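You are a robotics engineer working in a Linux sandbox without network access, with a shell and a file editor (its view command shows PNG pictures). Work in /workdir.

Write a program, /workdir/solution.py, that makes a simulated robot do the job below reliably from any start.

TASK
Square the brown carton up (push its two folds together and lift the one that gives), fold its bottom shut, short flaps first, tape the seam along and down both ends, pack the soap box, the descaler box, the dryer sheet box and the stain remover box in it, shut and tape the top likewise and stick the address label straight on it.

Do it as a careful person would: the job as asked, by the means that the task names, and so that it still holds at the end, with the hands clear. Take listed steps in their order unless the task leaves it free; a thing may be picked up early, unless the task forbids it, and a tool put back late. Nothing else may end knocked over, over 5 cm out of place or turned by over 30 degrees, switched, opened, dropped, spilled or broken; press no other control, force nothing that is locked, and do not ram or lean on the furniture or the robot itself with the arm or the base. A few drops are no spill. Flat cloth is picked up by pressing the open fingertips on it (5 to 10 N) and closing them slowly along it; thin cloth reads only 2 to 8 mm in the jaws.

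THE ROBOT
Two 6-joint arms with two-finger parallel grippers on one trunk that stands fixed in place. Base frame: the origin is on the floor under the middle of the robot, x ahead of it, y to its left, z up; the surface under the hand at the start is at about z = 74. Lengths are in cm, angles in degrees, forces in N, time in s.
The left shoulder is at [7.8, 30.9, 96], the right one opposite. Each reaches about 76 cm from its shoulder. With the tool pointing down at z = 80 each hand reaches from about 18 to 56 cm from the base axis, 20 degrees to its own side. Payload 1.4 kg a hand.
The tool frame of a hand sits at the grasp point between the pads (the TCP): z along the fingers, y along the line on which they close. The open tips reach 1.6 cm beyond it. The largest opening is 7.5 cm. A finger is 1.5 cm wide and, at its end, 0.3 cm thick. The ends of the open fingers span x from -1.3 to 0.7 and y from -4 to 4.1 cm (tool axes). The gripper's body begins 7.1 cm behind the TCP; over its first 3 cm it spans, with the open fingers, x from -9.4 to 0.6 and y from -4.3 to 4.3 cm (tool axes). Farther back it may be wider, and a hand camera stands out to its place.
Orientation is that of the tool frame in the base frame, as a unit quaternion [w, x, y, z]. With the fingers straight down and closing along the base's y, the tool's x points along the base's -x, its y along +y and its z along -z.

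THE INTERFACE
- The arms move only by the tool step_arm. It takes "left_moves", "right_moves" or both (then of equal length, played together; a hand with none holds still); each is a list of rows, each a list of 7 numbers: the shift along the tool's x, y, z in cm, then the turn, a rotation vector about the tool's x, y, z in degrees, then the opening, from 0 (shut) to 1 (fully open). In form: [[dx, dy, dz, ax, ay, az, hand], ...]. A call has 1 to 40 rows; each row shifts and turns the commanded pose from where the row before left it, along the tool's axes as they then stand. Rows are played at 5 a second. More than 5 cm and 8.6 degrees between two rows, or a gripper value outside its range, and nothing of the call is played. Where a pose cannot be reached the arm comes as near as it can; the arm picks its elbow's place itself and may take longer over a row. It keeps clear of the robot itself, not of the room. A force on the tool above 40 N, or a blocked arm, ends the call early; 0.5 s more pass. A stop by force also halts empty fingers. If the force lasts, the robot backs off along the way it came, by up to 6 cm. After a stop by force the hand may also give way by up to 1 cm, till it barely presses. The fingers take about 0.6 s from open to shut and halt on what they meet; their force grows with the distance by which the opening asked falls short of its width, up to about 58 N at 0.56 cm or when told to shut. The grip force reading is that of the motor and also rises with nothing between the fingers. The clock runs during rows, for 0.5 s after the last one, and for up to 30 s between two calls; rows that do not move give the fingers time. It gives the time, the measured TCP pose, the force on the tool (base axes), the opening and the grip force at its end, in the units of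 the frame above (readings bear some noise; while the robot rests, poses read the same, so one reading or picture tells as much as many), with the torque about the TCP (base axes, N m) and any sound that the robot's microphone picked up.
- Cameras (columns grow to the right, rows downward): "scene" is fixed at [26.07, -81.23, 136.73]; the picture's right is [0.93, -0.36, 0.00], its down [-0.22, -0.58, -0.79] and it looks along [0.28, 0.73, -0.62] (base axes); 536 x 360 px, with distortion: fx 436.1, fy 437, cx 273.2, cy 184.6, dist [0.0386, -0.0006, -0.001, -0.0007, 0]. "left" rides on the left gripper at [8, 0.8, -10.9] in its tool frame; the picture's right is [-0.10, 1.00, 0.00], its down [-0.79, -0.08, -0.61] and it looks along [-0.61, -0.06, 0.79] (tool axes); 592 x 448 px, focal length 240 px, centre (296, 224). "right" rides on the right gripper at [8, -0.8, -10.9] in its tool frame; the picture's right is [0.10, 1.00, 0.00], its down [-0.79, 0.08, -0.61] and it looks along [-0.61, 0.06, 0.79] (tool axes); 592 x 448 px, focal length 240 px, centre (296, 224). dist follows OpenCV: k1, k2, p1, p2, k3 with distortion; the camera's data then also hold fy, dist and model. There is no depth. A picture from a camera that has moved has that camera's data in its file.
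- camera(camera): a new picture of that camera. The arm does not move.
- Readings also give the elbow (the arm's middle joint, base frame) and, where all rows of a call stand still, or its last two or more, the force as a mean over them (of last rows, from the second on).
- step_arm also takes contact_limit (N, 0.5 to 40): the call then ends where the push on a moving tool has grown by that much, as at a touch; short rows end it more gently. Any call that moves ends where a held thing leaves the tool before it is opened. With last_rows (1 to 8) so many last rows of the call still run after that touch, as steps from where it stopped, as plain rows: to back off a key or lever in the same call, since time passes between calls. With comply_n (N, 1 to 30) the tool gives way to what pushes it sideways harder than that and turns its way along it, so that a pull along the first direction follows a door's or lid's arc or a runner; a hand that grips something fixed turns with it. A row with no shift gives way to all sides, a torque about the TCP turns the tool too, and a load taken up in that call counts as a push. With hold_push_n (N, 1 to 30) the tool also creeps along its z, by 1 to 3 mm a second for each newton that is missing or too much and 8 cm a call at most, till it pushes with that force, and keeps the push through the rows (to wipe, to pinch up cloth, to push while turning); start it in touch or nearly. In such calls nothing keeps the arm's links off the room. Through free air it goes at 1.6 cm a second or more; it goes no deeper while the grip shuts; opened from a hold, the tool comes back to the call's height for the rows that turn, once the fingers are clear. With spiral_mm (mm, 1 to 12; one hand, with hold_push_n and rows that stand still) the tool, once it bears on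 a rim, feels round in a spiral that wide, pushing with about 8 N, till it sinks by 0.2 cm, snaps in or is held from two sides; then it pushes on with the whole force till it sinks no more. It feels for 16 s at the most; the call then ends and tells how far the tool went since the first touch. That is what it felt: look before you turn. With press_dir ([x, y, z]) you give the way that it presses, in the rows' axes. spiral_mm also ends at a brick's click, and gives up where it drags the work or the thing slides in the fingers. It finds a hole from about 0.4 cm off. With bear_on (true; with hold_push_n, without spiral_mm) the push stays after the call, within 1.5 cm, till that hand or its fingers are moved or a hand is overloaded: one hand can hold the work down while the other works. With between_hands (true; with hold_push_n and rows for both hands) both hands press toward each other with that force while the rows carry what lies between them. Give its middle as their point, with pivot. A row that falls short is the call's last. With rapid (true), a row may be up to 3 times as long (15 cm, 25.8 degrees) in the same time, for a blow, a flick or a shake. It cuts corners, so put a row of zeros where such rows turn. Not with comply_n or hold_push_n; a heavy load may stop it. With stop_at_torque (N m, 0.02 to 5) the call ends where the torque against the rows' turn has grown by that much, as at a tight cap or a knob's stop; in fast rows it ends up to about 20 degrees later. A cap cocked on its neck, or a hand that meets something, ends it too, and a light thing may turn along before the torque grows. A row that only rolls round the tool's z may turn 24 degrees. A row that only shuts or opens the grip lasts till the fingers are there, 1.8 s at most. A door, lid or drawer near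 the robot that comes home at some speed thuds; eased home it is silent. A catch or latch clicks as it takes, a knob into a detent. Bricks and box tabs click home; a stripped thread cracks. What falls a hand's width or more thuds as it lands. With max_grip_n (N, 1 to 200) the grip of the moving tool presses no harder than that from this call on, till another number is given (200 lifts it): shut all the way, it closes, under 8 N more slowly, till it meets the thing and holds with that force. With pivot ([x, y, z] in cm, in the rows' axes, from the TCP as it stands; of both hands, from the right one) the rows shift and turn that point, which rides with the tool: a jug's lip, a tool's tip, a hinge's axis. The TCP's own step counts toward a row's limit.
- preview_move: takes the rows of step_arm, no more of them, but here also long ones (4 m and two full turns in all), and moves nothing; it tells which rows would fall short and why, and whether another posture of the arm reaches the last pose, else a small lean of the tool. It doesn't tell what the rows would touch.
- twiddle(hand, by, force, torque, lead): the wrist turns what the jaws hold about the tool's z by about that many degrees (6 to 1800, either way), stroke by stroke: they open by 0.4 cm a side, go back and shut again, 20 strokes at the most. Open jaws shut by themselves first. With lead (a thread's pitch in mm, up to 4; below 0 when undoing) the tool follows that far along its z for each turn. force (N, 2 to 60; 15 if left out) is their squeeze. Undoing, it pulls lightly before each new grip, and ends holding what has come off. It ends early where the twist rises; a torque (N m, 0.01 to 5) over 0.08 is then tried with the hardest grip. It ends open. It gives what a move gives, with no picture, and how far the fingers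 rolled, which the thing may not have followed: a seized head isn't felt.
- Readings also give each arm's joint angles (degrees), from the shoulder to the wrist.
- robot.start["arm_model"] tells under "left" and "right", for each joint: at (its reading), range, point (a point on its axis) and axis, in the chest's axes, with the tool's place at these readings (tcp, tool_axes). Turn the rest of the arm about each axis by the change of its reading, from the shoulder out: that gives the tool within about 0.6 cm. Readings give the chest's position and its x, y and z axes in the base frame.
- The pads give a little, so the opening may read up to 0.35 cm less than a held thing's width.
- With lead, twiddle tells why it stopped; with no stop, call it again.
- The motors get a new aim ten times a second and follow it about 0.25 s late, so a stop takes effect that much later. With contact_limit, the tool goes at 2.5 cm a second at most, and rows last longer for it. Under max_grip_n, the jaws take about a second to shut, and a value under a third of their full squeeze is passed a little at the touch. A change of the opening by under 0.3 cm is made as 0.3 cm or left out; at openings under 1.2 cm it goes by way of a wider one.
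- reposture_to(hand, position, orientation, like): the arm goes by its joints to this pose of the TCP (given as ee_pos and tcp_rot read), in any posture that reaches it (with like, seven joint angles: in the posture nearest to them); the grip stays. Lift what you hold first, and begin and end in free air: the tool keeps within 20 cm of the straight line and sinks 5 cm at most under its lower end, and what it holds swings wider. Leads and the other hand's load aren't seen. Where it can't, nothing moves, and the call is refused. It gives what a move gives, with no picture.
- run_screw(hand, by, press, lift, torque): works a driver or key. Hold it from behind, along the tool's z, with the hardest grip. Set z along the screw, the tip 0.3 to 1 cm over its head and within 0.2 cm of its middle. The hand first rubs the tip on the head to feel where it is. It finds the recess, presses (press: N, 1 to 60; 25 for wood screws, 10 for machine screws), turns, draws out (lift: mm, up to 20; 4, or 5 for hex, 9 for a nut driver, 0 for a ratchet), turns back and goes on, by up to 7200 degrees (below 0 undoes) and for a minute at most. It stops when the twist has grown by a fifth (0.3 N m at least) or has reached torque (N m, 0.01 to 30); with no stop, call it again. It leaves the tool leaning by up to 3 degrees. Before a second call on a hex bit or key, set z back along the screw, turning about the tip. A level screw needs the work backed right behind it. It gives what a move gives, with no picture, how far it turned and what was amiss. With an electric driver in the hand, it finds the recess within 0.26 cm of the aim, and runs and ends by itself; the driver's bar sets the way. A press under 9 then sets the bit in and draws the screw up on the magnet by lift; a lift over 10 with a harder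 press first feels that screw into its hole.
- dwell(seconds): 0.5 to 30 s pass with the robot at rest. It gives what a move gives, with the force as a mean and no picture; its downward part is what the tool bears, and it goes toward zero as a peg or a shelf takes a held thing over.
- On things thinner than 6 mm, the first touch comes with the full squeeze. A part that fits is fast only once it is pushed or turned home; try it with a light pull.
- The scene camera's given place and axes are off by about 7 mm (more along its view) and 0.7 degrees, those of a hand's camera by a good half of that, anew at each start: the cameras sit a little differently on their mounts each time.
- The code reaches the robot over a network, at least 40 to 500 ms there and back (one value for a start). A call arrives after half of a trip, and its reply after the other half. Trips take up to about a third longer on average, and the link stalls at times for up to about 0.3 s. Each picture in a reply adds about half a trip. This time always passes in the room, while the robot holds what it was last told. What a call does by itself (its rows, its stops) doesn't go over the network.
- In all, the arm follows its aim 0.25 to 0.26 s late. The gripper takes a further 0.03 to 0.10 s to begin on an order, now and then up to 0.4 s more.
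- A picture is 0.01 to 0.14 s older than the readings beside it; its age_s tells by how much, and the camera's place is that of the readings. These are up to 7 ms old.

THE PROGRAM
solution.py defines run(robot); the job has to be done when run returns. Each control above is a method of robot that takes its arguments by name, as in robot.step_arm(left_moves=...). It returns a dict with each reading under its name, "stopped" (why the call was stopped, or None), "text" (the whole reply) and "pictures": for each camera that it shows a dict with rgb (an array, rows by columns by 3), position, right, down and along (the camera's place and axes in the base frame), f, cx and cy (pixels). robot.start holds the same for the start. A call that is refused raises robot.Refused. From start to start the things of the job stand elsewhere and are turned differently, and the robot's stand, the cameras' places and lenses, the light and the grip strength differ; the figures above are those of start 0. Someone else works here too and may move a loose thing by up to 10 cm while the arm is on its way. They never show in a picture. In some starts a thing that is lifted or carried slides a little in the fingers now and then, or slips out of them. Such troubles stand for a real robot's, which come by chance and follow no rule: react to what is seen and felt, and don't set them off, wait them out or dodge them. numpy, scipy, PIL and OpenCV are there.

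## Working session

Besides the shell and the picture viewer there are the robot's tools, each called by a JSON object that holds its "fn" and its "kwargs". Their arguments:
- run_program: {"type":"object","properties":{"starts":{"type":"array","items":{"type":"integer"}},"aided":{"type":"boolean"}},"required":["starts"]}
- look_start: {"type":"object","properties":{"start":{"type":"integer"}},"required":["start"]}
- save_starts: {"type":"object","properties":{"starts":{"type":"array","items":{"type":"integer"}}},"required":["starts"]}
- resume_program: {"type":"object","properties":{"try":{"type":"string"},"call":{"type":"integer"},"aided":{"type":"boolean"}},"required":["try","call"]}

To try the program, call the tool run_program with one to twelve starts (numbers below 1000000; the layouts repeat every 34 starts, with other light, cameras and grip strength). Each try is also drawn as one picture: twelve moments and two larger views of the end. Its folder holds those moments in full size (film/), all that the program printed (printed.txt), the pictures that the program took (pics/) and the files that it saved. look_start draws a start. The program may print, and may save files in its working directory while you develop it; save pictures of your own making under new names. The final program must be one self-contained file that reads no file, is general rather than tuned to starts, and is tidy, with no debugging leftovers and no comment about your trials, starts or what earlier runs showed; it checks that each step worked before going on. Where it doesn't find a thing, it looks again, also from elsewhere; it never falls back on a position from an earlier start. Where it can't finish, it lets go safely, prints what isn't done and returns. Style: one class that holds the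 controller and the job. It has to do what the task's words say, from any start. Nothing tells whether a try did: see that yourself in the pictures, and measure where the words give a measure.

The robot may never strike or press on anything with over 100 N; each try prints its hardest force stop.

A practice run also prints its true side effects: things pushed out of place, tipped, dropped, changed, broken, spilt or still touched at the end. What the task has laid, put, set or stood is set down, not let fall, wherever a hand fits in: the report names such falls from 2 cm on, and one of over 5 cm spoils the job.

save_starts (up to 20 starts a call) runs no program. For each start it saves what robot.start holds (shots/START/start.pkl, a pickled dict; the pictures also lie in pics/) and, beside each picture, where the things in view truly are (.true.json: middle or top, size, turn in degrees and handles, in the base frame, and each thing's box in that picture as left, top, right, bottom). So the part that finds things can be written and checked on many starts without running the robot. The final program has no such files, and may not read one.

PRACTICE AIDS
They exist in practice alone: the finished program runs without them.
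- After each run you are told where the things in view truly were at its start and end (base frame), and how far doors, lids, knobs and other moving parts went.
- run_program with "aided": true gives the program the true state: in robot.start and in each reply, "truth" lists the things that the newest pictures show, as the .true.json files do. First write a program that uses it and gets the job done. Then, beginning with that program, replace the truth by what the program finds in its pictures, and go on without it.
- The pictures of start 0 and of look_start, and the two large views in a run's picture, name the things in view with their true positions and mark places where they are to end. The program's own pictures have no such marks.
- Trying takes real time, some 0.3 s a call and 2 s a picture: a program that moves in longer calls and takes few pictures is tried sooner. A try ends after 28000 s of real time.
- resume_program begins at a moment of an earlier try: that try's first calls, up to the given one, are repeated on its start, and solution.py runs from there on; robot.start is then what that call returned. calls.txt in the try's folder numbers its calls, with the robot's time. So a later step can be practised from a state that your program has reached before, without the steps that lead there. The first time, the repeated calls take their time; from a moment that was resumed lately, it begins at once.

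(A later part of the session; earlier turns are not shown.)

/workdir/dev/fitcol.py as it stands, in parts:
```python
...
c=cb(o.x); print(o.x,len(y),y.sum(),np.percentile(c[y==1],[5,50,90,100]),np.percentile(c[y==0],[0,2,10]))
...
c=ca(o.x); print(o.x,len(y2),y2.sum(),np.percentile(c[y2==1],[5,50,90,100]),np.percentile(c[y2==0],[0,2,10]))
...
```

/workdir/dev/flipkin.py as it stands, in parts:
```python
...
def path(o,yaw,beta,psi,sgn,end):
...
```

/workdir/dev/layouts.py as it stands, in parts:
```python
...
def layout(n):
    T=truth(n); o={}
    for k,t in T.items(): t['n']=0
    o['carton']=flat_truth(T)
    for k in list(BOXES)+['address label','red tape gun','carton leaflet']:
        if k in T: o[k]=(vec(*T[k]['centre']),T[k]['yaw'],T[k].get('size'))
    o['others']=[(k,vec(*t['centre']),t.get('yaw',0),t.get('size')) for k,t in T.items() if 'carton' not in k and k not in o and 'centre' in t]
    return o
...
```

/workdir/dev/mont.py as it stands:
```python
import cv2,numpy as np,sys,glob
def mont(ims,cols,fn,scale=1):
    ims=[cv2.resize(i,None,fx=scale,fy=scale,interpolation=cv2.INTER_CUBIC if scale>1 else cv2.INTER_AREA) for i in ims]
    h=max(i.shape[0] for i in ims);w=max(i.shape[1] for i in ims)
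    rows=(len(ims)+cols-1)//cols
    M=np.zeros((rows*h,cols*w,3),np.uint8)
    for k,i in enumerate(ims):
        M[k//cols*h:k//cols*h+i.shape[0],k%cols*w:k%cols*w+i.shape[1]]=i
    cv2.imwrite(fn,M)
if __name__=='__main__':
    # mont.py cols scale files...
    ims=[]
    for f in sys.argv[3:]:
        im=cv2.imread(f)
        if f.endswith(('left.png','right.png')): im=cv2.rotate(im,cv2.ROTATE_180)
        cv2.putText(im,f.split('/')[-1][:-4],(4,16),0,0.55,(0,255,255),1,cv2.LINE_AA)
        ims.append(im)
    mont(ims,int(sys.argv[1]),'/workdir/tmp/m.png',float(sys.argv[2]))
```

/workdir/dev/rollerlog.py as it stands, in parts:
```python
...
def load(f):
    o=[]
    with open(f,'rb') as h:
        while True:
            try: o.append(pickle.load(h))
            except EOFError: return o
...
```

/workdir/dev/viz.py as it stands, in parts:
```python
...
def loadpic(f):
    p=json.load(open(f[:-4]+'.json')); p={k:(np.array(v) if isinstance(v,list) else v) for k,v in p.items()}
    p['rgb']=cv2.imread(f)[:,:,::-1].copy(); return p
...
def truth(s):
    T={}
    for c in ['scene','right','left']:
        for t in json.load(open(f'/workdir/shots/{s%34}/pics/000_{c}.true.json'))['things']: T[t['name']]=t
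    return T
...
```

```bash
cd /workdir; ls runs/070_start3/pics | tail -12; python dev/mont.py 3 0.9 $(ls runs/070_start3/pics/*.png | tail -12)
```

```text
461_right.json
461_right.png
464_scene.json
464_scene.png
466_scene.json
466_scene.png
468_scene.json
468_scene.png
473_scene.json
473_scene.png
474_right.json
474_right.png
```

View /workdir/tmp/m.png

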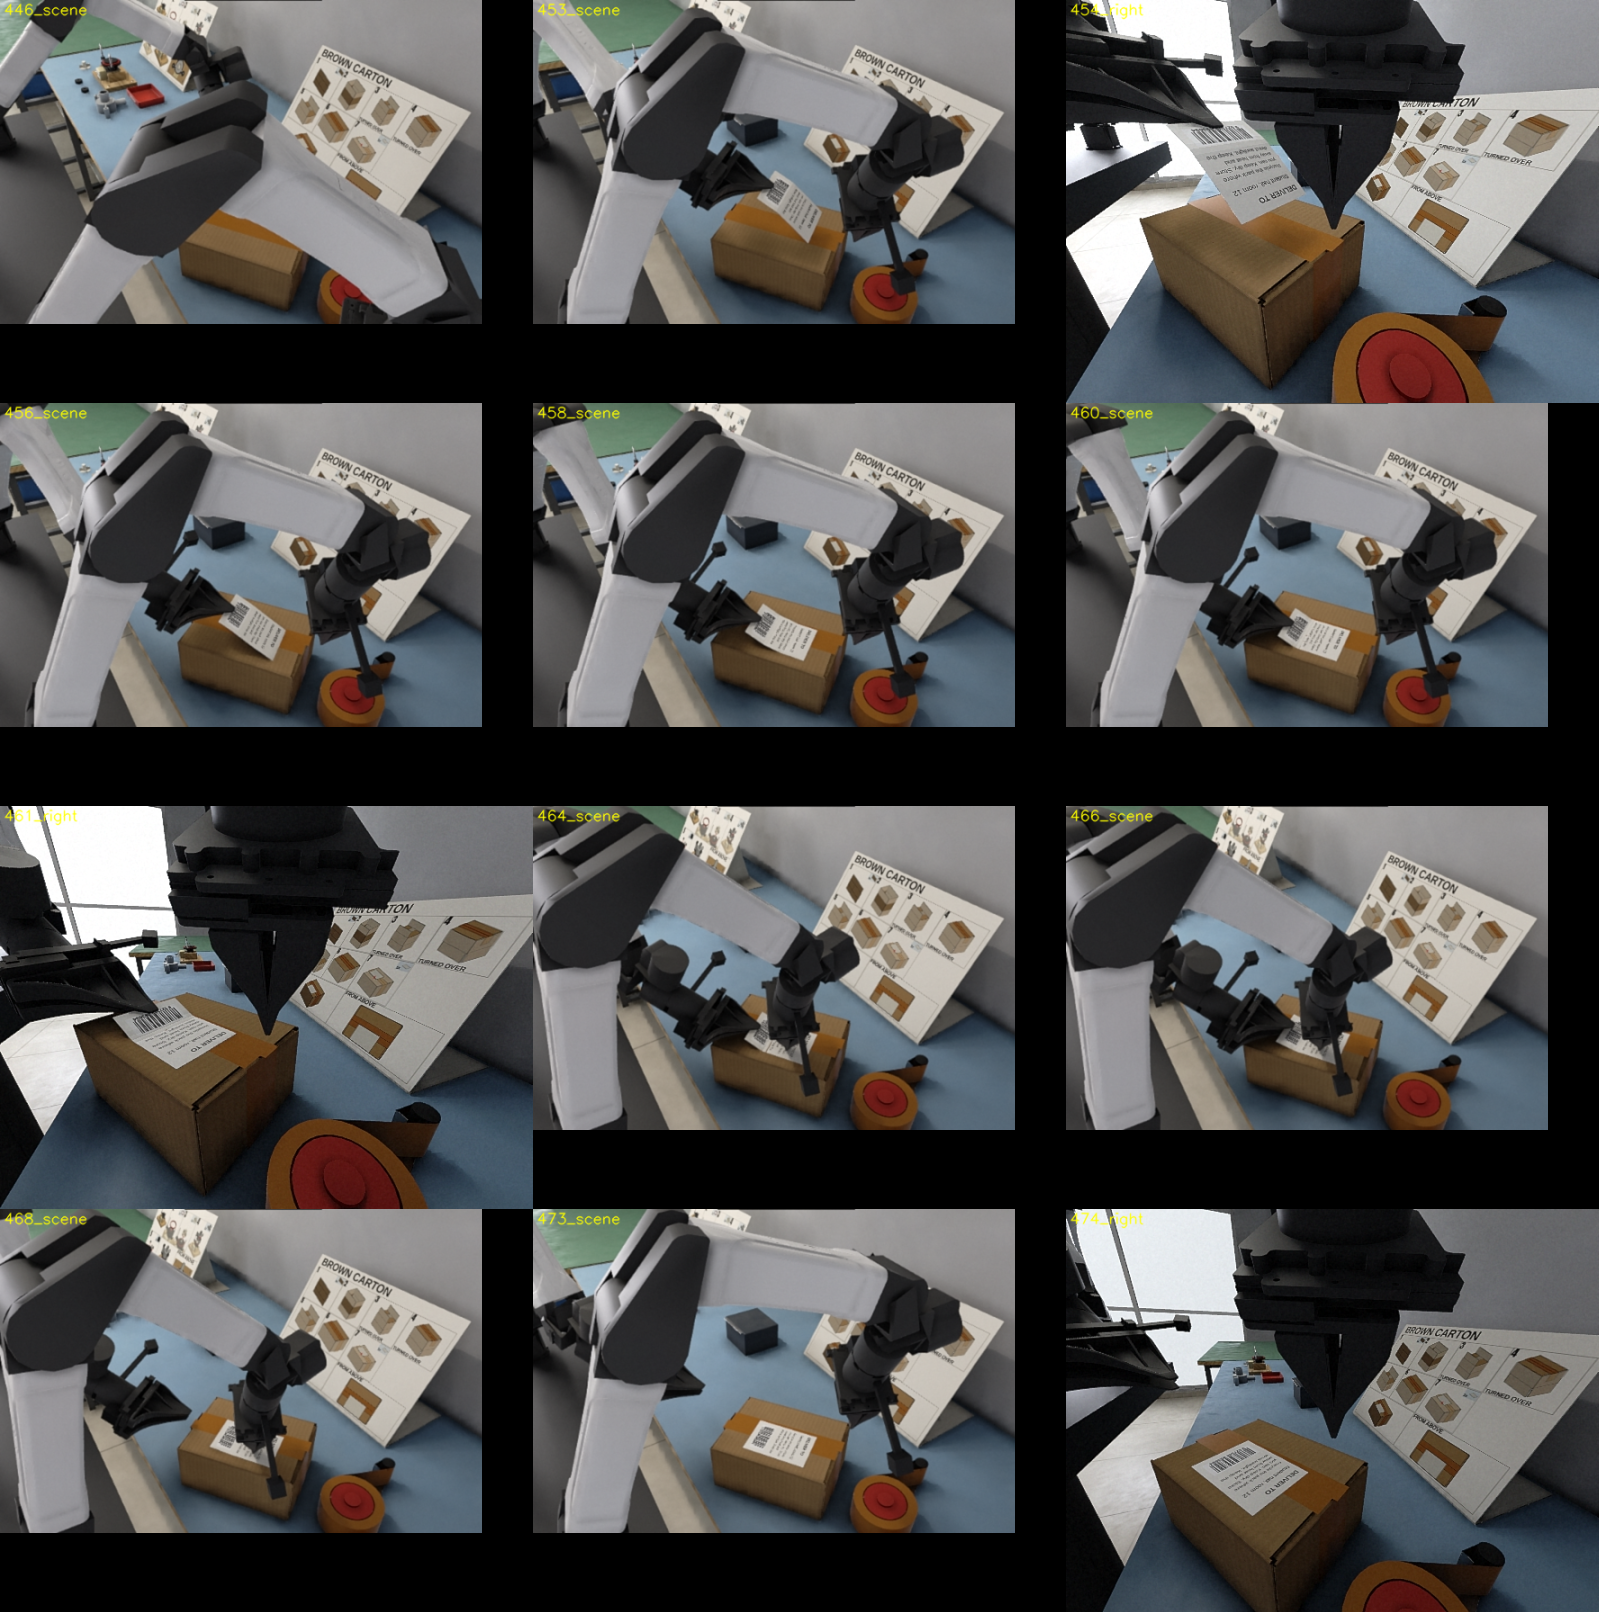

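```bash
cd /workdir; python - <<'E'
import cv2,numpy as np
im=cv2.imread('runs/070_start3/pics/474_right.png')[80:310,310:592]
im2=cv2.imread('runs/070_start3/pics/464_scene.png')[30:280,290:510]
a=cv2.resize(im,None,fx=3,fy=3,interpolation=cv2.INTER_CUBIC); b=cv2.resize(im2,None,fx=2.76,fy=2.76,interpolation=cv2.INTER_CUBIC)
cv2.imwrite('tmp/m.png',np.hstack([a,b[:690]]))
E
```

```text
(no output)
```

View /workdir/tmp/m.png

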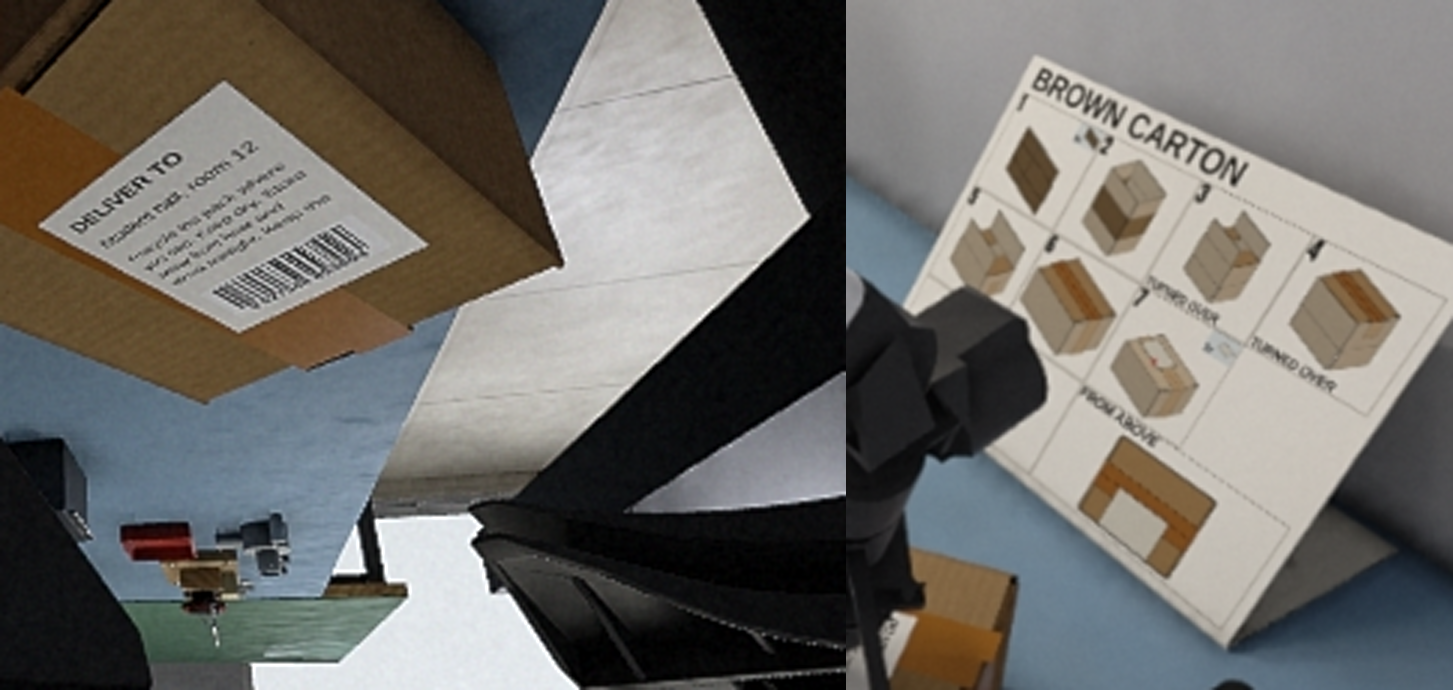

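```bash
cd /workdir; cat dev/layouts.py; python dev/layouts.py | head -50; ls tmp/*.png | head -30; cat dev/mont.py
```

```text
import sys; sys.path.insert(0,'/workdir/dev')
from harness import *
from viz import truth
def layout(n):
    T=truth(n); o={}
    for k,t in T.items(): t['n']=0
    o['carton']=flat_truth(T)
    for k in list(BOXES)+['address label','red tape gun','carton leaflet']:
        if k in T: o[k]=(vec(*T[k]['centre']),T[k]['yaw'],T[k].get('size'))
    o['others']=[(k,vec(*t['centre']),t.get('yaw',0),t.get('size')) for k,t in T.items() if 'carton' not in k and k not in o and 'centre' in t]
    return o
if __name__=='__main__':
    S=2.6; W,H=int(130*S),int(85*S); im=np.full((H*6,W*6,3),255,np.uint8)
    col={'soap box':(0,200,230),'descaler box':(200,80,0),'dryer sheet box':(180,100,255),'stain remover box':(0,140,0),'address label':(60,60,60),'red tape gun':(0,0,220),'carton leaflet':(180,180,180)}
    for n in range(34):
        o=layout(n); t=im[n//6*H:(n//6+1)*H,n%6*W:(n%6+1)*W]
        def px(p): return (int((55-p[1])*S),int((92-p[0])*S))
        def rect(c,yaw,sx,sy,color):
            cv2.fillPoly(t,[np.array([px(c+rot(Z,yaw)@vec(a*sx/2,b*sy/2,0)) for a,b in((1,1),(1,-1),(-1,-1),(-1,1))])],color)
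        rect(*o['carton'],36,24.8,(90,140,190))
        for k,c in col.items():
            if k in o: rect(o[k][0],o[k][1],*o[k][2][:2],c)
        for k,c,y,s in o['others']:
            if s: rect(c,y,*s[:2],(220,200,200))
        for h in OTHER: cv2.circle(t,px(MOUNT[h]),int(51*S),(200,200,200),1)
        cv2.line(t,px((40,55)),px((40,-75)),(230,230,230),1); cv2.line(t,px((0,0)),px((92,0)),(230,230,230),1)
        cv2.putText(t,str(n),(3,14),0,.5,(0,0,0),1); cv2.rectangle(t,(0,0),(W-1,H-1),(0,0,0),1)
    cv2.imwrite('/workdir/tmp/m.png',im)
tmp/m.png
tmp/scene0.png
tmp/scene1.png
tmp/scene2.png
import cv2,numpy as np,sys,glob
def mont(ims,cols,fn,scale=1):
    ims=[cv2.resize(i,None,fx=scale,fy=scale,interpolation=cv2.INTER_CUBIC if scale>1 else cv2.INTER_AREA) for i in ims]
    h=max(i.shape[0] for i in ims);w=max(i.shape[1] for i in ims)
    rows=(len(ims)+cols-1)//cols
    M=np.zeros((rows*h,cols*w,3),np.uint8)
    for k,i in enumerate(ims):
        M[k//cols*h:k//cols*h+i.shape[0],k%cols*w:k%cols*w+i.shape[1]]=i
    cv2.imwrite(fn,M)
if __name__=='__main__':
    # mont.py cols scale files...
    ims=[]
    for f in sys.argv[3:]:
        im=cv2.imread(f)
        if f.endswith(('left.png','right.png')): im=cv2.rotate(im,cv2.ROTATE_180)
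        cv2.putText(im,f.split('/')[-1][:-4],(4,16),0,0.55,(0,255,255),1,cv2.LINE_AA)
        ims.append(im)
    mont(ims,int(sys.argv[1]),'/workdir/tmp/m.png',float(sys.argv[2]))
```

View /workdir/tmp/m.png

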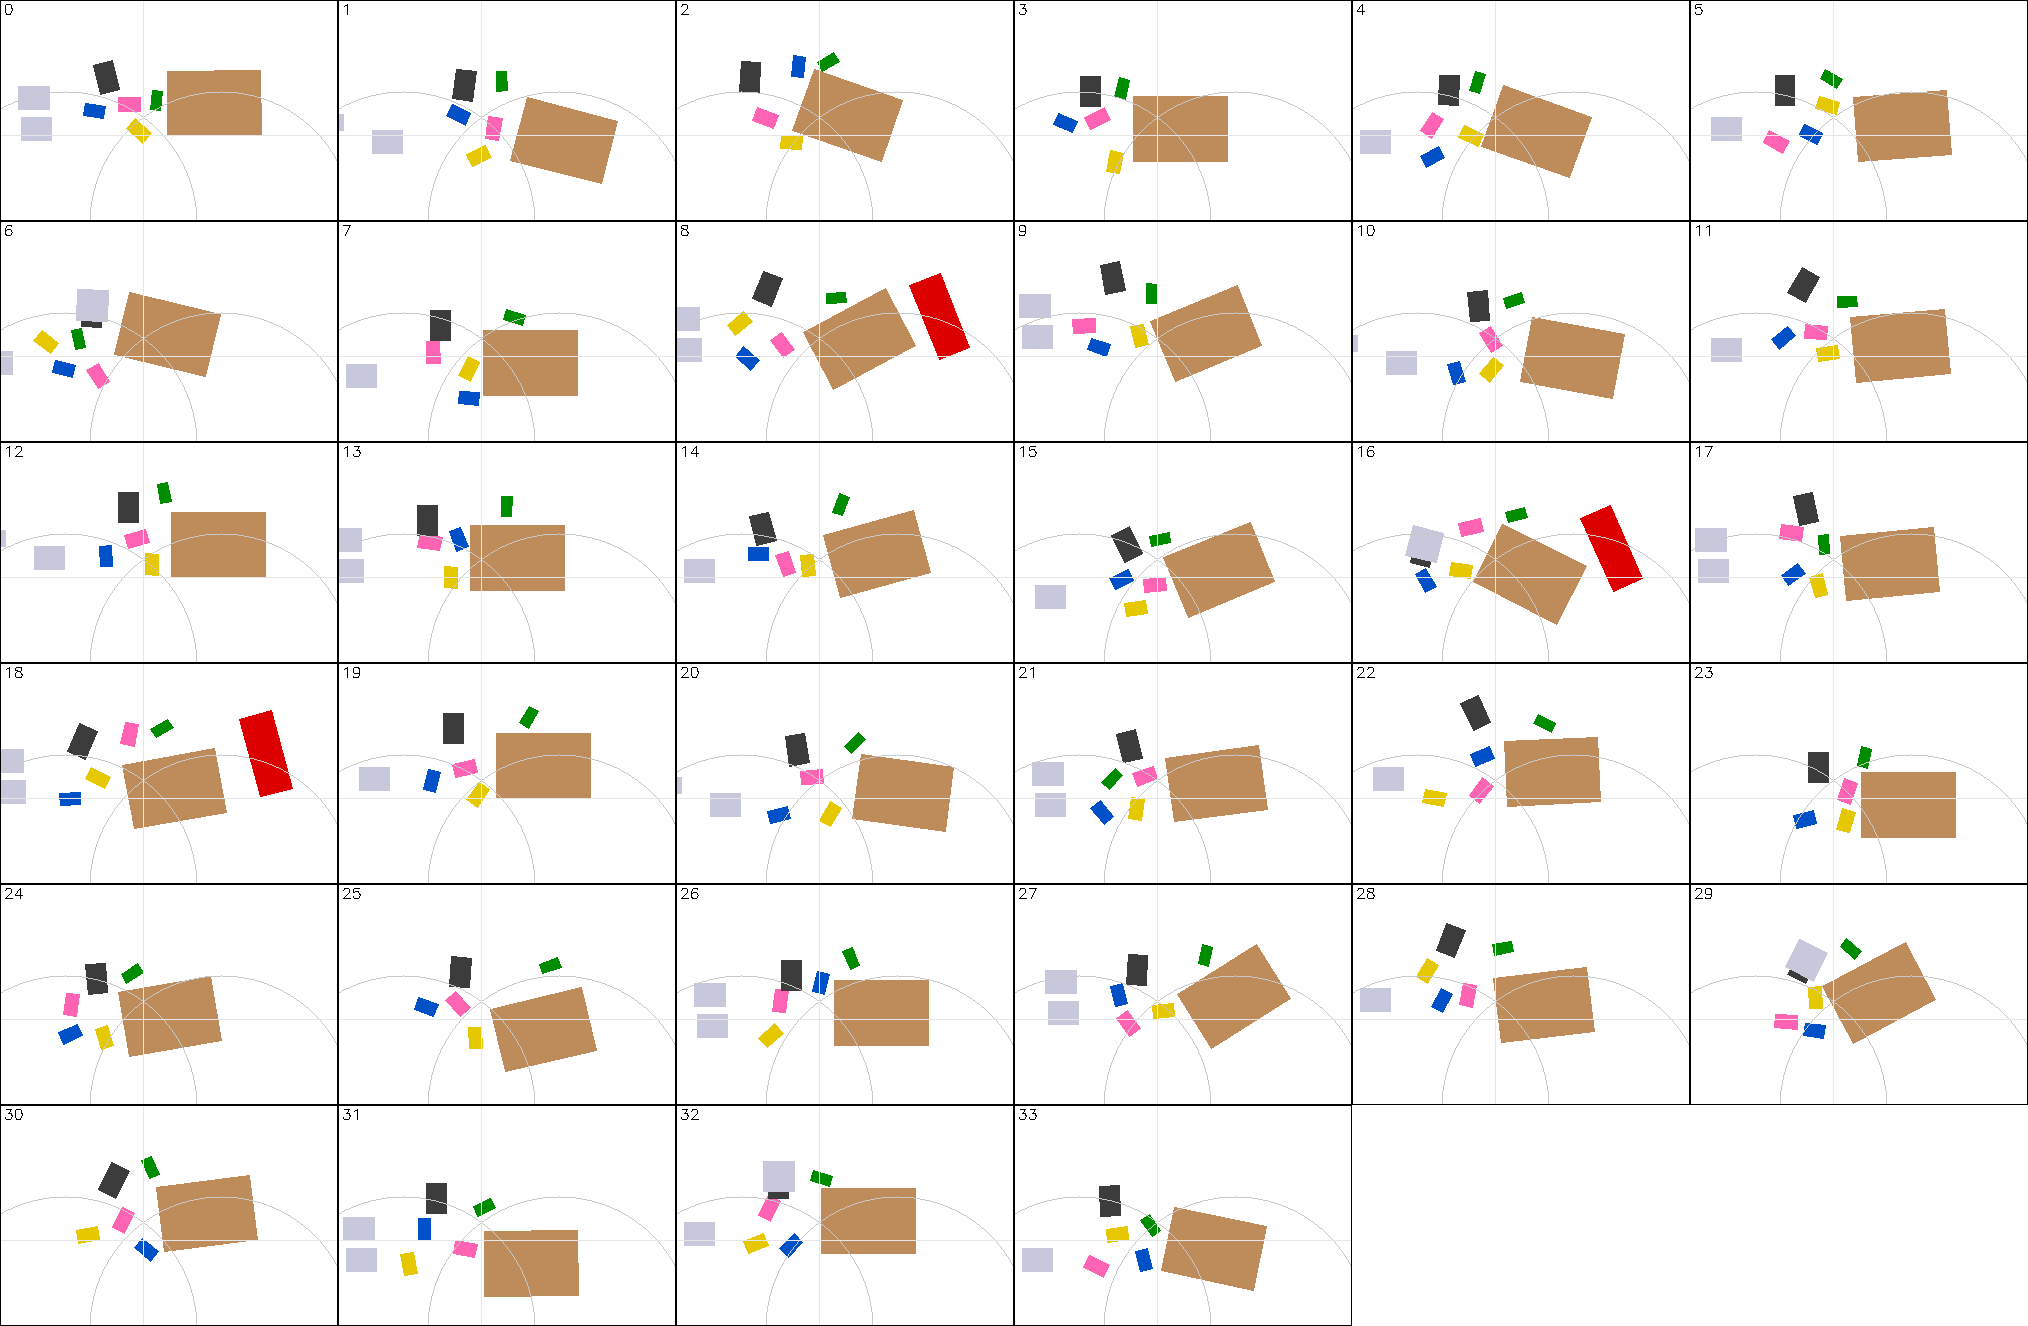

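```bash
cd /workdir; python - <<'E'
import sys; sys.path.insert(0,'dev')
from layouts import *
for n in range(34):
    o=layout(n)
    print(n,'C',o['carton'][0][:2],round(o['carton'][1]),'maxboxy %.0f'%max(o[k][0][1] for k in BOXES),'lab',o['address label'][0][:2],o['address label'][1],[(k[:14],c[:2],s) for k,c,y,s in o['others'] if 'feeder' not in k][:2], o.get('carton leaflet',[''])[0])
E
cat dev/fitcol.py | head -50
```

```text
0 C [ 52.2 -27.4] 90 maxboxy 19 lab [62.2 14. ] -75.0 [('pump housing', array([42.5, 41. ]), [11.5, 9.0, 6.4]), ('pump gasket', array([49.9, 61. ]), [6.0, 6.0, 0.3])] 
1 C [ 37.9 -32.1] 76 maxboxy 9 lab [59.2  6.3] -98.0 [('pump housing', array([37.5, 36. ]), [11.5, 9.0, 6.4]), ('pump gasket', array([44.9, 56. ]), [6.0, 6.0, 0.3])] 
2 C [ 47.5 -11.1] 70 maxboxy 21 lab [62.3 26.5] -93.0 [] 
3 C [42.4 -9. ] 90 maxboxy 35 lab [56.9 25.5] -90.0 [] 
4 C [ 41.3 -15.9] 70 maxboxy 24 lab [57.3 17.7] -91.0 [('pump housing', array([37.5, 46. ]), [11.5, 9.0, 6.4]), ('pump gasket', array([44.9, 66. ]), [6.0, 6.0, 0.3])] 
5 C [ 43.5 -26.8] 94 maxboxy 22 lab [57.2 18.5] -90.0 [('pump housing', array([42.5, 41. ]), [11.5, 9.0, 6.4]), ('pump gasket', array([49.9, 61. ]), [6.0, 6.0, 0.3])] 
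6 C [48.3 -9.3] 76 maxboxy 37 lab [56.9 19.6] -92.0 [('pump housing', array([37.5, 56. ]), [11.5, 9.0, 6.4])] 
7 C [ 37.4 -19. ] 90 maxboxy 18 lab [51.9 15.5] -90.0 [('pump housing', array([32.5, 46. ]), [11.5, 9.0, 6.4])] 
8 C [ 46.5 -15.6] 118 maxboxy 30 lab [66.  19.8] -112.0 [('pump housing', array([42.5, 51. ]), [11.5, 9.0, 6.4]), ('pump gasket', array([49.9, 71. ]), [6.0, 6.0, 0.3])] 
9 C [ 48.7 -18.9] 112 maxboxy 28 lab [70.2 17.1] -79.0 [('pump housing', array([47.5, 46. ]), [11.5, 9.0, 6.4]), ('scrap tray', array([59.4, 47. ]), [12.0, 9.0, 2.5])] 
10 C [ 39.3 -29.8] 79 maxboxy 15 lab [59.2  6.2] -86.0 [('pump housing', array([37.5, 36. ]), [11.5, 9.0, 6.4]), ('pump gasket', array([44.9, 56. ]), [6.0, 6.0, 0.3])] 
11 C [ 44.  -25.9] 95 maxboxy 19 lab [67.4 11.2] -120.0 [('pump housing', array([42.5, 41. ]), [11.5, 9.0, 6.4])] 
12 C [ 52.4 -29. ] 90 maxboxy 14 lab [66.9  5.5] -90.0 [('pump housing', array([47.5, 36. ]), [11.5, 9.0, 6.4]), ('pump gasket', array([54.9, 56. ]), [6.0, 6.0, 0.3])] 
13 C [ 47.4 -14. ] 90 maxboxy 20 lab [61.9 20.5] -90.0 [('pump housing', array([42.5, 51. ]), [11.5, 9.0, 6.4]), ('pump gasket', array([49.9, 71. ]), [6.0, 6.0, 0.3])] 
14 C [ 49.  -22.4] 105 maxboxy 23 lab [58.6 21.6] -76.0 [('pump housing', array([42.5, 46. ]), [11.5, 9.0, 6.4])] 
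15 C [ 42.9 -23.9] 112 maxboxy 14 lab [52.6 11.5] -64.0 [('pump housing', array([32.5, 41. ]), [11.5, 9.0, 6.4]), ('pump gasket', array([39.9, 61. ]), [6.0, 6.0, 0.3])] 
16 C [ 41.1 -13.4] 63 maxboxy 27 lab [50.2 27.6] -104.0 [] 
17 C [ 45.1 -21.9] 96 maxboxy 16 lab [66.2 10.4] -78.0 [('pump housing', array([42.5, 46. ]), [11.5, 9.0, 6.4]), ('pump gasket', array([49.9, 66. ]), [6.0, 6.0, 0.3])] 
18 C [ 43.6 -12. ] 100 maxboxy 28 lab [61.8 23.3] -114.0 [('pump housing', array([42.5, 51. ]), [11.5, 9.0, 6.4]), ('pump gasket', array([49.9, 71. ]), [6.0, 6.0, 0.3])] 
19 C [ 52.4 -24. ] 90 maxboxy 19 lab [66.9 10.5] -90.0 [('pump housing', array([47.5, 41. ]), [11.5, 9.0, 6.4])] 
20 C [ 42.  -32.3] 82 maxboxy 15 lab [58.6  8.4] -81.0 [('pump housing', array([37.5, 36. ]), [11.5, 9.0, 6.4]), ('pump gasket', array([44.9, 56. ]), [6.0, 6.0, 0.3])] 
21 C [ 45.6 -22.9] 98 maxboxy 21 lab [60.  10.5] -76.0 [('pump gasket', array([44.9, 61. ]), [6.0, 6.0, 0.3]), ('pump housing', array([37.5, 41. ]), [11.5, 9.0, 6.4])] 
22 C [ 50.2 -22.1] 93 maxboxy 23 lab [72.8  7.4] -65.0 [('pump housing', array([47.5, 41. ]), [11.5, 9.0, 6.4])] 
23 C [ 37.4 -29. ] 90 maxboxy 11 lab [51.9  5.5] -90.0 [] 
24 C [ 41.1 -10.3] 100 maxboxy 28 lab [55.6 17.8] -85.0 [] 
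25 C [ 36.  -24.1] 103 maxboxy 21 lab [58.1  8. ] -94.0 [] 
26 C [ 42.4 -24. ] 90 maxboxy 18 lab [56.9 10.5] -90.0 [('pump housing', array([37.5, 41. ]), [11.5, 9.0, 6.4]), ('pump gasket', array([44.9, 61. ]), [6.0, 6.0, 0.3])] 
27 C [ 48.7 -29.6] 122 maxboxy 15 lab [58.9  7.6] -93.0 [('pump housing', array([42.5, 36. ]), [11.5, 9.0, 6.4]), ('scrap tray', array([54.4, 37. ]), [12.0, 9.0, 2.5])] 
28 C [ 45.4 -19. ] 97 maxboxy 26 lab [70.3 17. ] -111.0 [('pump housing', array([47.5, 46. ]), [11.5, 9.0, 6.4])] 
29 C [ 50.1 -17.8] 118 maxboxy 18 lab [60.4 11.4] -118.0 [] 
30 C [ 50.2 -24.6] 97 maxboxy 21 lab [63.  11.2] -117.0 [] 
31 C [ 31.  -19.3] 91 maxboxy 28 lab [56.  17.1] -91.0 [('pump gasket', array([39.9, 66. ]), [6.0, 6.0, 0.3]), ('pump housing', array([32.5, 46. ]), [11.5, 9.0, 6.4])] 
32 C [ 47.4 -19. ] 90 maxboxy 24 lab [61.9 15.5] -90.0 [('pump housing', array([42.5, 46. ]), [11.5, 9.0, 6.4])] 
33 C [ 36.6 -21.9] 78 maxboxy 23 lab [55.  18.1] -87.0 [('pump housing', array([32.5, 46. ]), [11.5, 9.0, 6.4])] 
import sys,pickle,re; sys.path.insert(0,'/workdir/dev')
from ctl import *
from scipy.optimize import least_squares
D=pickle.load(open('/workdir/runs/019_start3/prev.pkl','rb'))
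import collections
print(collections.Counter(tuple(re.findall(r'row \d+: ([^;]*);',d['text'])) for d in D))
def pts(h,q):
    p,R,(el,j4,w)=fk(h,q)
    loc=[(-0.3,3.9,1),(-0.3,-3.9,1),(-2.3,4,-3.5),(-2.3,-4,-3.5),(-2,3,-8.3),(-2,-3,-8.3),(-6.8,3,-8.3),(-6.8,-3,-8.3),(-4.4,0,-12)]
    return np.array([p+R@A(*l) for l in loc]+[w,j4,(j4*2+el)/3,(w+j4)/2])
grp=np.array([0,0,1,1,2,2,2,2,3,4,5,6,7])
body=[];arm=[]
for d in D:
    m=[(int(a),b) for a,b in re.findall(r'\(row (\d+): ([^;]*);',d['text'])]
    k,why=min(m) if m else (41,'')
    Q=d['Q']
    if len(Q)==1:
        for j in range(max(k-7,1),min(k,41),2): body.append((pts('right',Q['right'][j]),0))
        if 'body' in why: body.append((pts('right',Q['right'][k]),1))
    else:
        for j in range(max(k-3,1),min(k,41)): arm.append((pts('left',Q['left'][j]),pts('right',Q['right'][j]),0))
        if 'other' in why: arm.append((pts('left',Q['left'][k]),pts('right',Q['right'][k]),1))
P=np.array([b[0] for b in body]); y=np.array([b[1] for b in body])
def cb(x):
    d=np.stack([P[...,0]-x[0],P[...,2]-x[1],x[2]-P[...,2]],-1)
    return (np.linalg.norm(np.maximum(d,0),axis=-1)+np.minimum(d.max(-1),0)-x[3:][grp]).min(1)
r0=A(1,2.5,3,4,4,4,3,3)
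o=least_squares(lambda x:np.r_[np.maximum(0,cb(x)*(2*y-1)+0.1)*(1+y),0.7*(x-np.r_[15,89,86,r0])],np.r_[15,89,86,r0],loss='soft_l1')
c=cb(o.x); print(o.x,len(y),y.sum(),np.percentile(c[y==1],[5,50,90,100]),np.percentile(c[y==0],[0,2,10]))
L=np.array([a[0] for a in arm]);Rr=np.array([a[1] for a in arm]);y2=np.array([a[2] for a in arm])
Dm=np.linalg.norm(L[:,:,None]-Rr[:,None],axis=-1)
ca=lambda x:(Dm-x[grp][:,None]-x[grp][None]).min((1,2))
o=least_squares(lambda x:np.r_[np.maximum(0,ca(x)*(2*y2-1)+0.1)*(1+y2),0.7*(x-r0)],r0,loss='soft_l1')
c=ca(o.x); print(o.x,len(y2),y2.sum(),np.percentile(c[y2==1],[5,50,90,100]),np.percentile(c[y2==0],[0,2,10]))


bad=np.argsort(np.where(y2==0,c,99))[:6]
for b in bad:
    i,j=np.unravel_index(np.argmin(Dm[b]-o.x[grp][:,None]-o.x[grp][None]),Dm[b].shape); print('free but',c[b].round(1),i,j,L[b,i],Rr[b,j])
bad=np.argsort(np.where(y2==1,-c,99))[:6]
for b in bad:
    i,j=np.unravel_index(np.argmin(Dm[b]-o.x[grp][:,None]-o.x[grp][None]),Dm[b].shape); print('hit but',c[b].round(1),i,j,L[b,i],Rr[b,j])
```

```bash
cd /workdir; python dev/mont.py 4 0.8 shots/{0,2,7,13,22,27}/pics/000_{scene,left}.png
```

```text
(no output)
```

View /workdir/tmp/m.png

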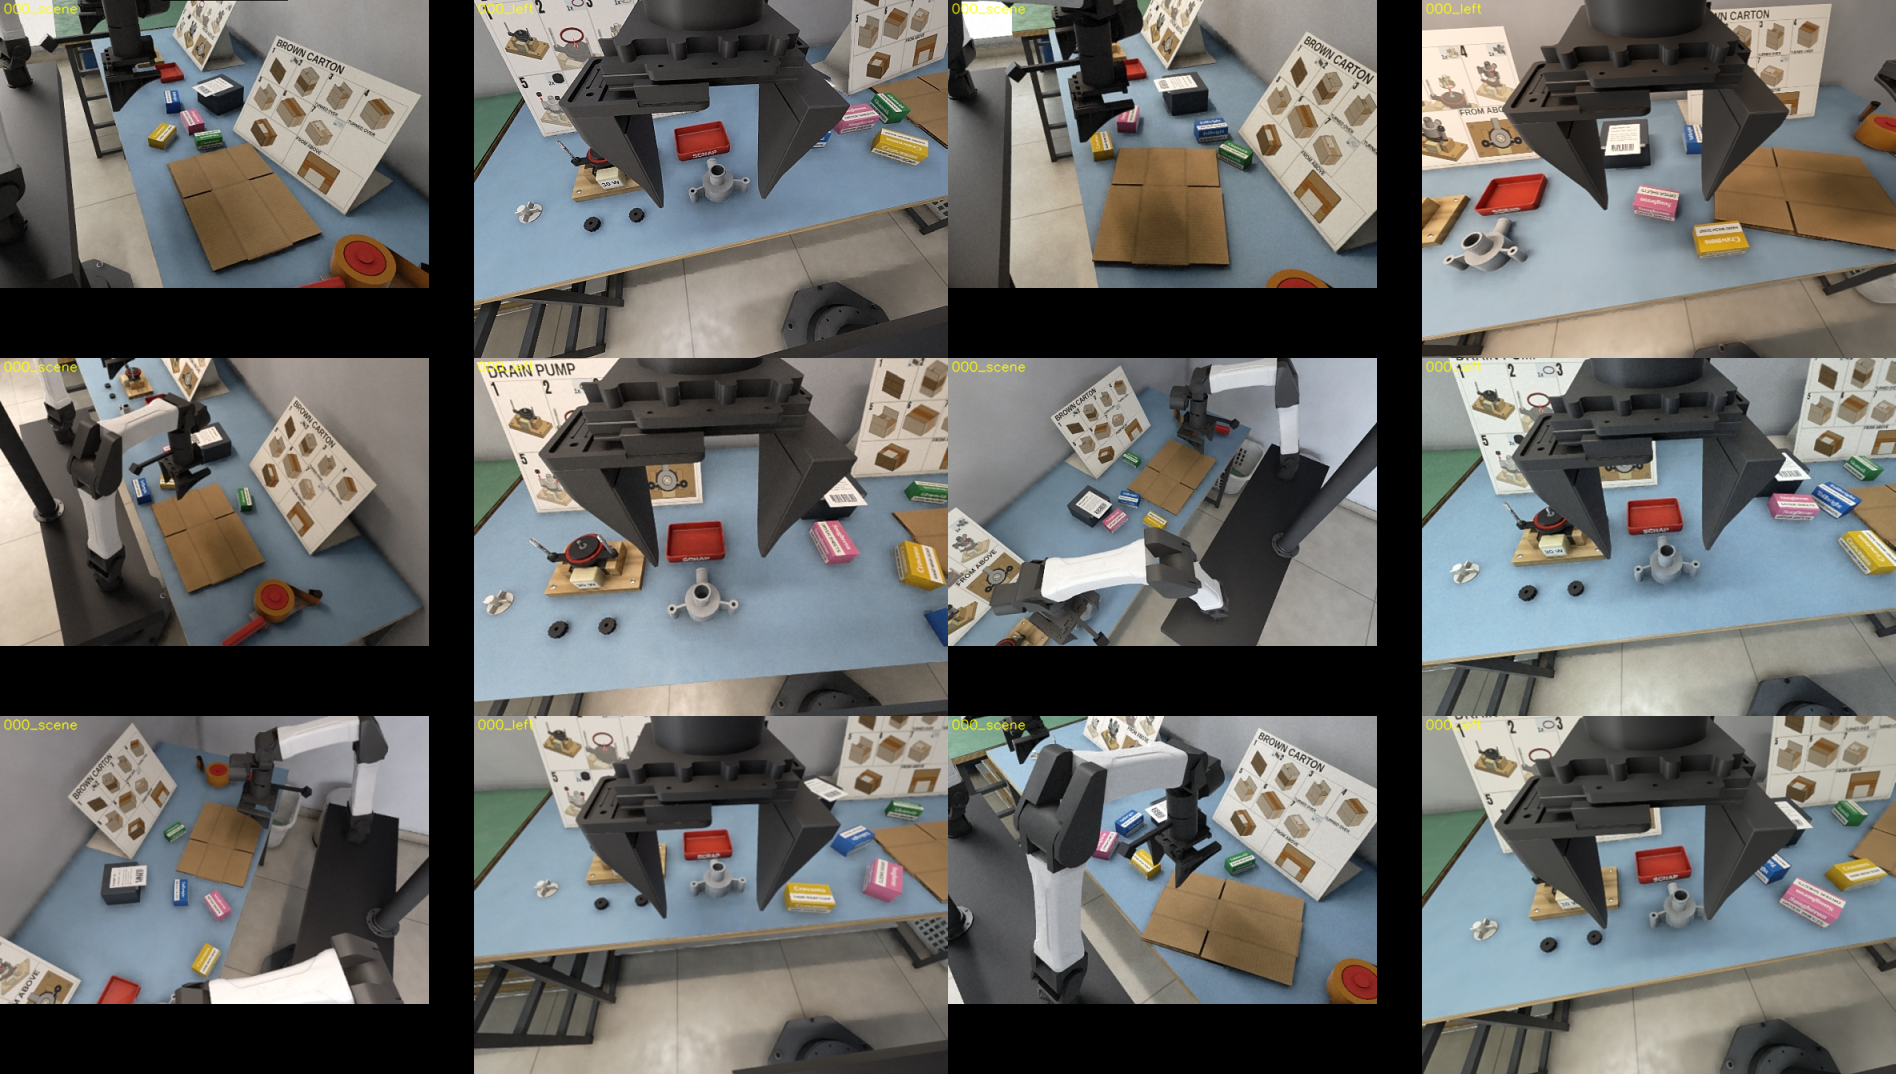

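```bash
cd /workdir; python - <<'E'
import sys; sys.path.insert(0,'dev')
from layouts import *
for n in (8,16,18):
    T=truth(n); print(n,T['red tape gun'],layout(n)['carton'])
for n in (6,16,29,32):
    T=truth(n); print(n,[t for k,t in T.items() if 'feeder' in k],T['address label'])
T=truth(0); print([ (k,t['centre'],t['size']) for k,t in T.items() if 'carton' not in k and 'size' in t])
import pickle
d=pickle.load(open('/workdir/runs/070_start3/end.pkl','rb')); print(d['T']['carton leaflet'],d['T']['red tape gun'],d['obstacles']['board'],d['table_edge'],d['spot'])
E
python dev/mont.py 6 0.55 shots/{2,16,23,24,25,29,30,31,12,19,22,28}/pics/000_right.png
```

```text
8 {'name': 'red tape gun', 'centre': [55.4, -46.5, 76.9], 'size': [30.7, 12.5, 5.8], 'yaw': 22.0, 'tilt': 0, 'foot_top_z': [74.0, 79.8], 'handles': [[47.3, -51.5, 76.9]]} (array([ 46.5, -15.6,  74.5]), np.float64(118.03571549142004))
16 {'name': 'red tape gun', 'centre': [51.0, -44.9, 76.9], 'size': [30.7, 12.5, 5.8], 'yaw': 24.0, 'tilt': 0, 'foot_top_z': [74.0, 79.8], 'handles': [[43.1, -50.2, 76.9]], 'box': [0, 254, 26, 318]} (array([ 41.1, -13.4,  74.5]), np.float64(62.99889794297593))
18 {'name': 'red tape gun', 'centre': [57.1, -47.3, 76.9], 'size': [30.7, 12.5, 5.8], 'yaw': 15.0, 'tilt': 0, 'foot_top_z': [74.0, 79.8], 'handles': [[48.5, -51.4, 76.9]]} (array([ 43.6, -12. ,  74.5]), np.float64(100.28115922691211))
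6 [{'name': 'label feeder', 'centre': [59.5, 19.5, 77.7], 'size': [12.0, 11.8, 7.5], 'yaw': -92.0, 'tilt': 0, 'foot_top_z': [74.0, 81.5], 'box': [242, 258, 315, 326]}] {'name': 'address label', 'centre': [56.9, 19.6, 81.5], 'size': [7.6, 11.4, 0.0], 'yaw': -92.0, 'tilt': 0, 'foot_top_z': [81.4, 81.6], 'box': [252, 276, 302, 319]}
16 [{'name': 'label feeder', 'centre': [52.7, 27.0, 77.7], 'size': [12.0, 11.8, 7.5], 'yaw': -104.0, 'tilt': 0, 'foot_top_z': [74.0, 81.5], 'box': [297, 206, 366, 293]}] {'name': 'address label', 'centre': [50.2, 27.6, 81.5], 'size': [7.6, 11.4, 0.0], 'yaw': -104.0, 'tilt': 0, 'foot_top_z': [81.4, 81.6], 'box': [314, 219, 363, 283]}
29 [{'name': 'label feeder', 'centre': [62.7, 10.2, 77.7], 'size': [12.0, 11.8, 7.5], 'yaw': -118.0, 'tilt': 0, 'foot_top_z': [74.0, 81.5], 'box': [245, 235, 318, 305]}] {'name': 'address label', 'centre': [60.4, 11.4, 81.5], 'size': [7.6, 11.4, 0.0], 'yaw': -118.0, 'tilt': 0, 'foot_top_z': [81.4, 81.6], 'box': [258, 252, 317, 297]}
32 [{'name': 'label feeder', 'centre': [64.5, 15.5, 77.7], 'size': [12.0, 11.8, 7.5], 'yaw': -90.0, 'tilt': 0, 'foot_top_z': [74.0, 81.5], 'box': [254, 251, 325, 317]}] {'name': 'address label', 'centre': [61.9, 15.5, 81.5], 'size': [7.6, 11.4, 0.0], 'yaw': -90.0, 'tilt': 0, 'foot_top_z': [81.4, 81.6], 'box': [263, 271, 313, 311]}
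[('soap box', [41.6, 1.5, 75.6], [8.2, 5.0, 3.2]), ('descaler box', [49.3, 18.7, 76.1], [8.0, 4.8, 4.2]), ('dryer sheet box', [51.9, 5.2, 75.8], [8.5, 5.2, 3.6]), ('stain remover box', [53.4, -5.3, 75.8], [7.5, 4.0, 3.6]), ('address label', [62.2, 14.0, 81.5], [7.6, 11.4, 0.0]), ('pump housing', [42.5, 41.0, 77.2], [11.5, 9.0, 6.4]), ('pump gasket', [49.9, 61.0, 81.3], [6.0, 6.0, 0.3]), ('scrap tray', [54.4, 42.0, 75.2], [12.0, 9.0, 2.5])]
{'name': 'carton leaflet', 'centre': [78.8, -9.0, 87.3], 'size': [42.0, 19.3, 26.5], 'yaw': -90.0, 'tilt': 0, 'foot_top_z': [74.0, 100.5], 'n': 406} {'name': 'red tape gun', 'centre': [48.1, -41.2, 76.9], 'size': [30.7, 12.5, 5.8], 'yaw': 41.0, 'tilt': 0, 'foot_top_z': [74.0, 79.8], 'handles': [[42.1, -48.6, 76.9]], 'n': 406} (array([78.8, -9. , 87. ]), array([[1., 0., 0.],
       [0., 1., 0.],
       [0., 0., 1.]]), array([ 9.6, 21. , 13. ])) 25 (41, -20)
```

View /workdir/tmp/m.png

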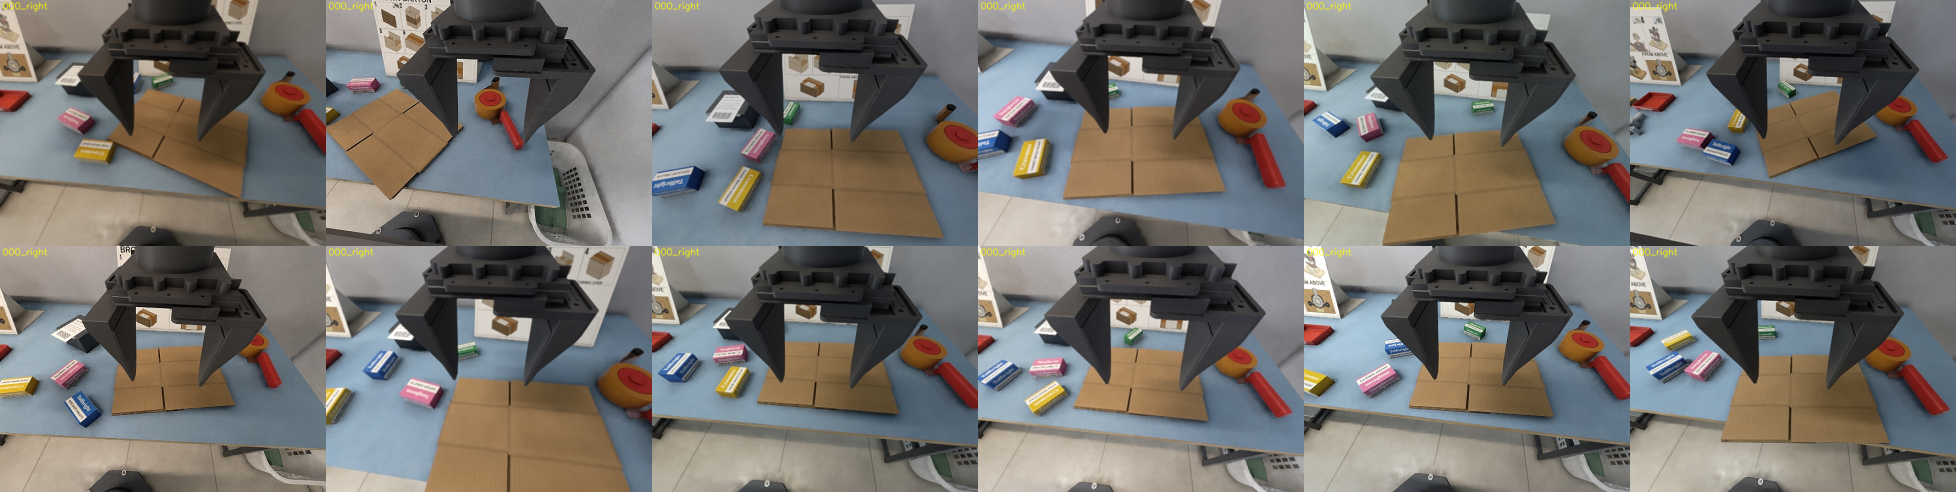

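```bash
cd /workdir; cat > dev/chroma.py <<'E'
import sys; sys.path.insert(0,'/workdir/dev')
from viz import *
S=220
def chroma(rgb):
    l=np.log(cv2.GaussianBlur(rgb.astype(np.float32),(0,0),0.8)+6)
    return np.stack([l[...,0]-l[...,1],l[...,2]-l[...,1]],-1),l.mean(-1)
ims=[]
for cam in ('scene','right','left'):
    H=np.zeros((700,700)); C=np.zeros((700,700,3))
    for s in range(34):
        p=loadpic(f'/workdir/shots/{s}/pics/000_{cam}.png'); c,l=chroma(p['rgb'])
        blue=(c[...,0]<-0.12)&(c[...,1]>0.06)&(l>4)
        t=np.median(c[blue],0); tl=np.median(l[blue])
        if s<10: print(cam,s,t.round(2),tl.round(2),blue.mean().round(2))
        c=c-t+(-0.27,0.19)
        ok=l>tl-1.4
        ij=np.clip((c[ok]*S+(300,450)).astype(int),0,699)
        np.add.at(H,(ij[:,1],ij[:,0]),1); np.add.at(C,(ij[:,1],ij[:,0]),p['rgb'][ok][:,::-1])
    im=(C/np.maximum(H,1)[...,None]*np.clip(np.log(H+1)/4,0,1)[...,None]*1.3).clip(0,255).astype(np.uint8)
    for k in np.arange(-1,2,.5):
        cv2.line(im,(int(300+k*S),0),(int(300+k*S),699),(70,70,70),1); cv2.line(im,(0,int(450-k*S)),(699,int(450-k*S)),(70,70,70),1)
    cs=cv2.findContours((H>400).astype(np.uint8),cv2.RETR_LIST,cv2.CHAIN_APPROX_NONE)[0]; cv2.drawContours(im,cs,-1,(255,255,255),1)
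    ims.append(im)
mont(ims,3,'/workdir/tmp/m.png',0.85)
E
python dev/chroma.py
```

```text
scene 0 [-0.16  0.11] 4.78 0.18
scene 1 [-0.15  0.12] 4.98 0.13
scene 2 [-0.14  0.08] 4.83 0.09
scene 3 [-0.16  0.11] 4.78 0.2
scene 4 [-0.13  0.07] 4.72 0.03
scene 5 [-0.15  0.1 ] 4.78 0.18
scene 6 [-0.19  0.11] 5.0 0.2
scene 7 [-0.13  0.08] 4.58 0.08
scene 8 [-0.13  0.13] 4.75 0.22
scene 9 [-0.21  0.12] 4.78 0.21
right 0 [-0.16  0.12] 5.01 0.24
right 1 [-0.16  0.11] 5.22 0.28
right 2 [-0.13  0.07] 4.57 0.03
right 3 [-0.18  0.13] 4.91 0.3
right 4 [-0.13  0.09] 4.64 0.12
right 5 [-0.15  0.09] 4.92 0.2
right 6 [-0.15  0.13] 4.86 0.27
right 7 [-0.15  0.11] 4.94 0.29
right 8 [-0.18  0.13] 4.74 0.14
right 9 [-0.16  0.09] 4.74 0.14
left 0 [-0.16  0.13] 5.01 0.26
left 1 [-0.15  0.11] 5.08 0.37
left 2 [-0.15  0.21] 4.55 0.0
left 3 [-0.19  0.12] 4.94 0.3
left 4 [-0.13  0.07] 5.03 0.14
left 5 [-0.14  0.08] 4.96 0.19
left 6 [-0.15  0.09] 4.99 0.31
left 7 [-0.13  0.09] 4.98 0.11
left 8 [-0.17  0.12] 4.92 0.24
left 9 [-0.19  0.09] 5.06 0.27
```

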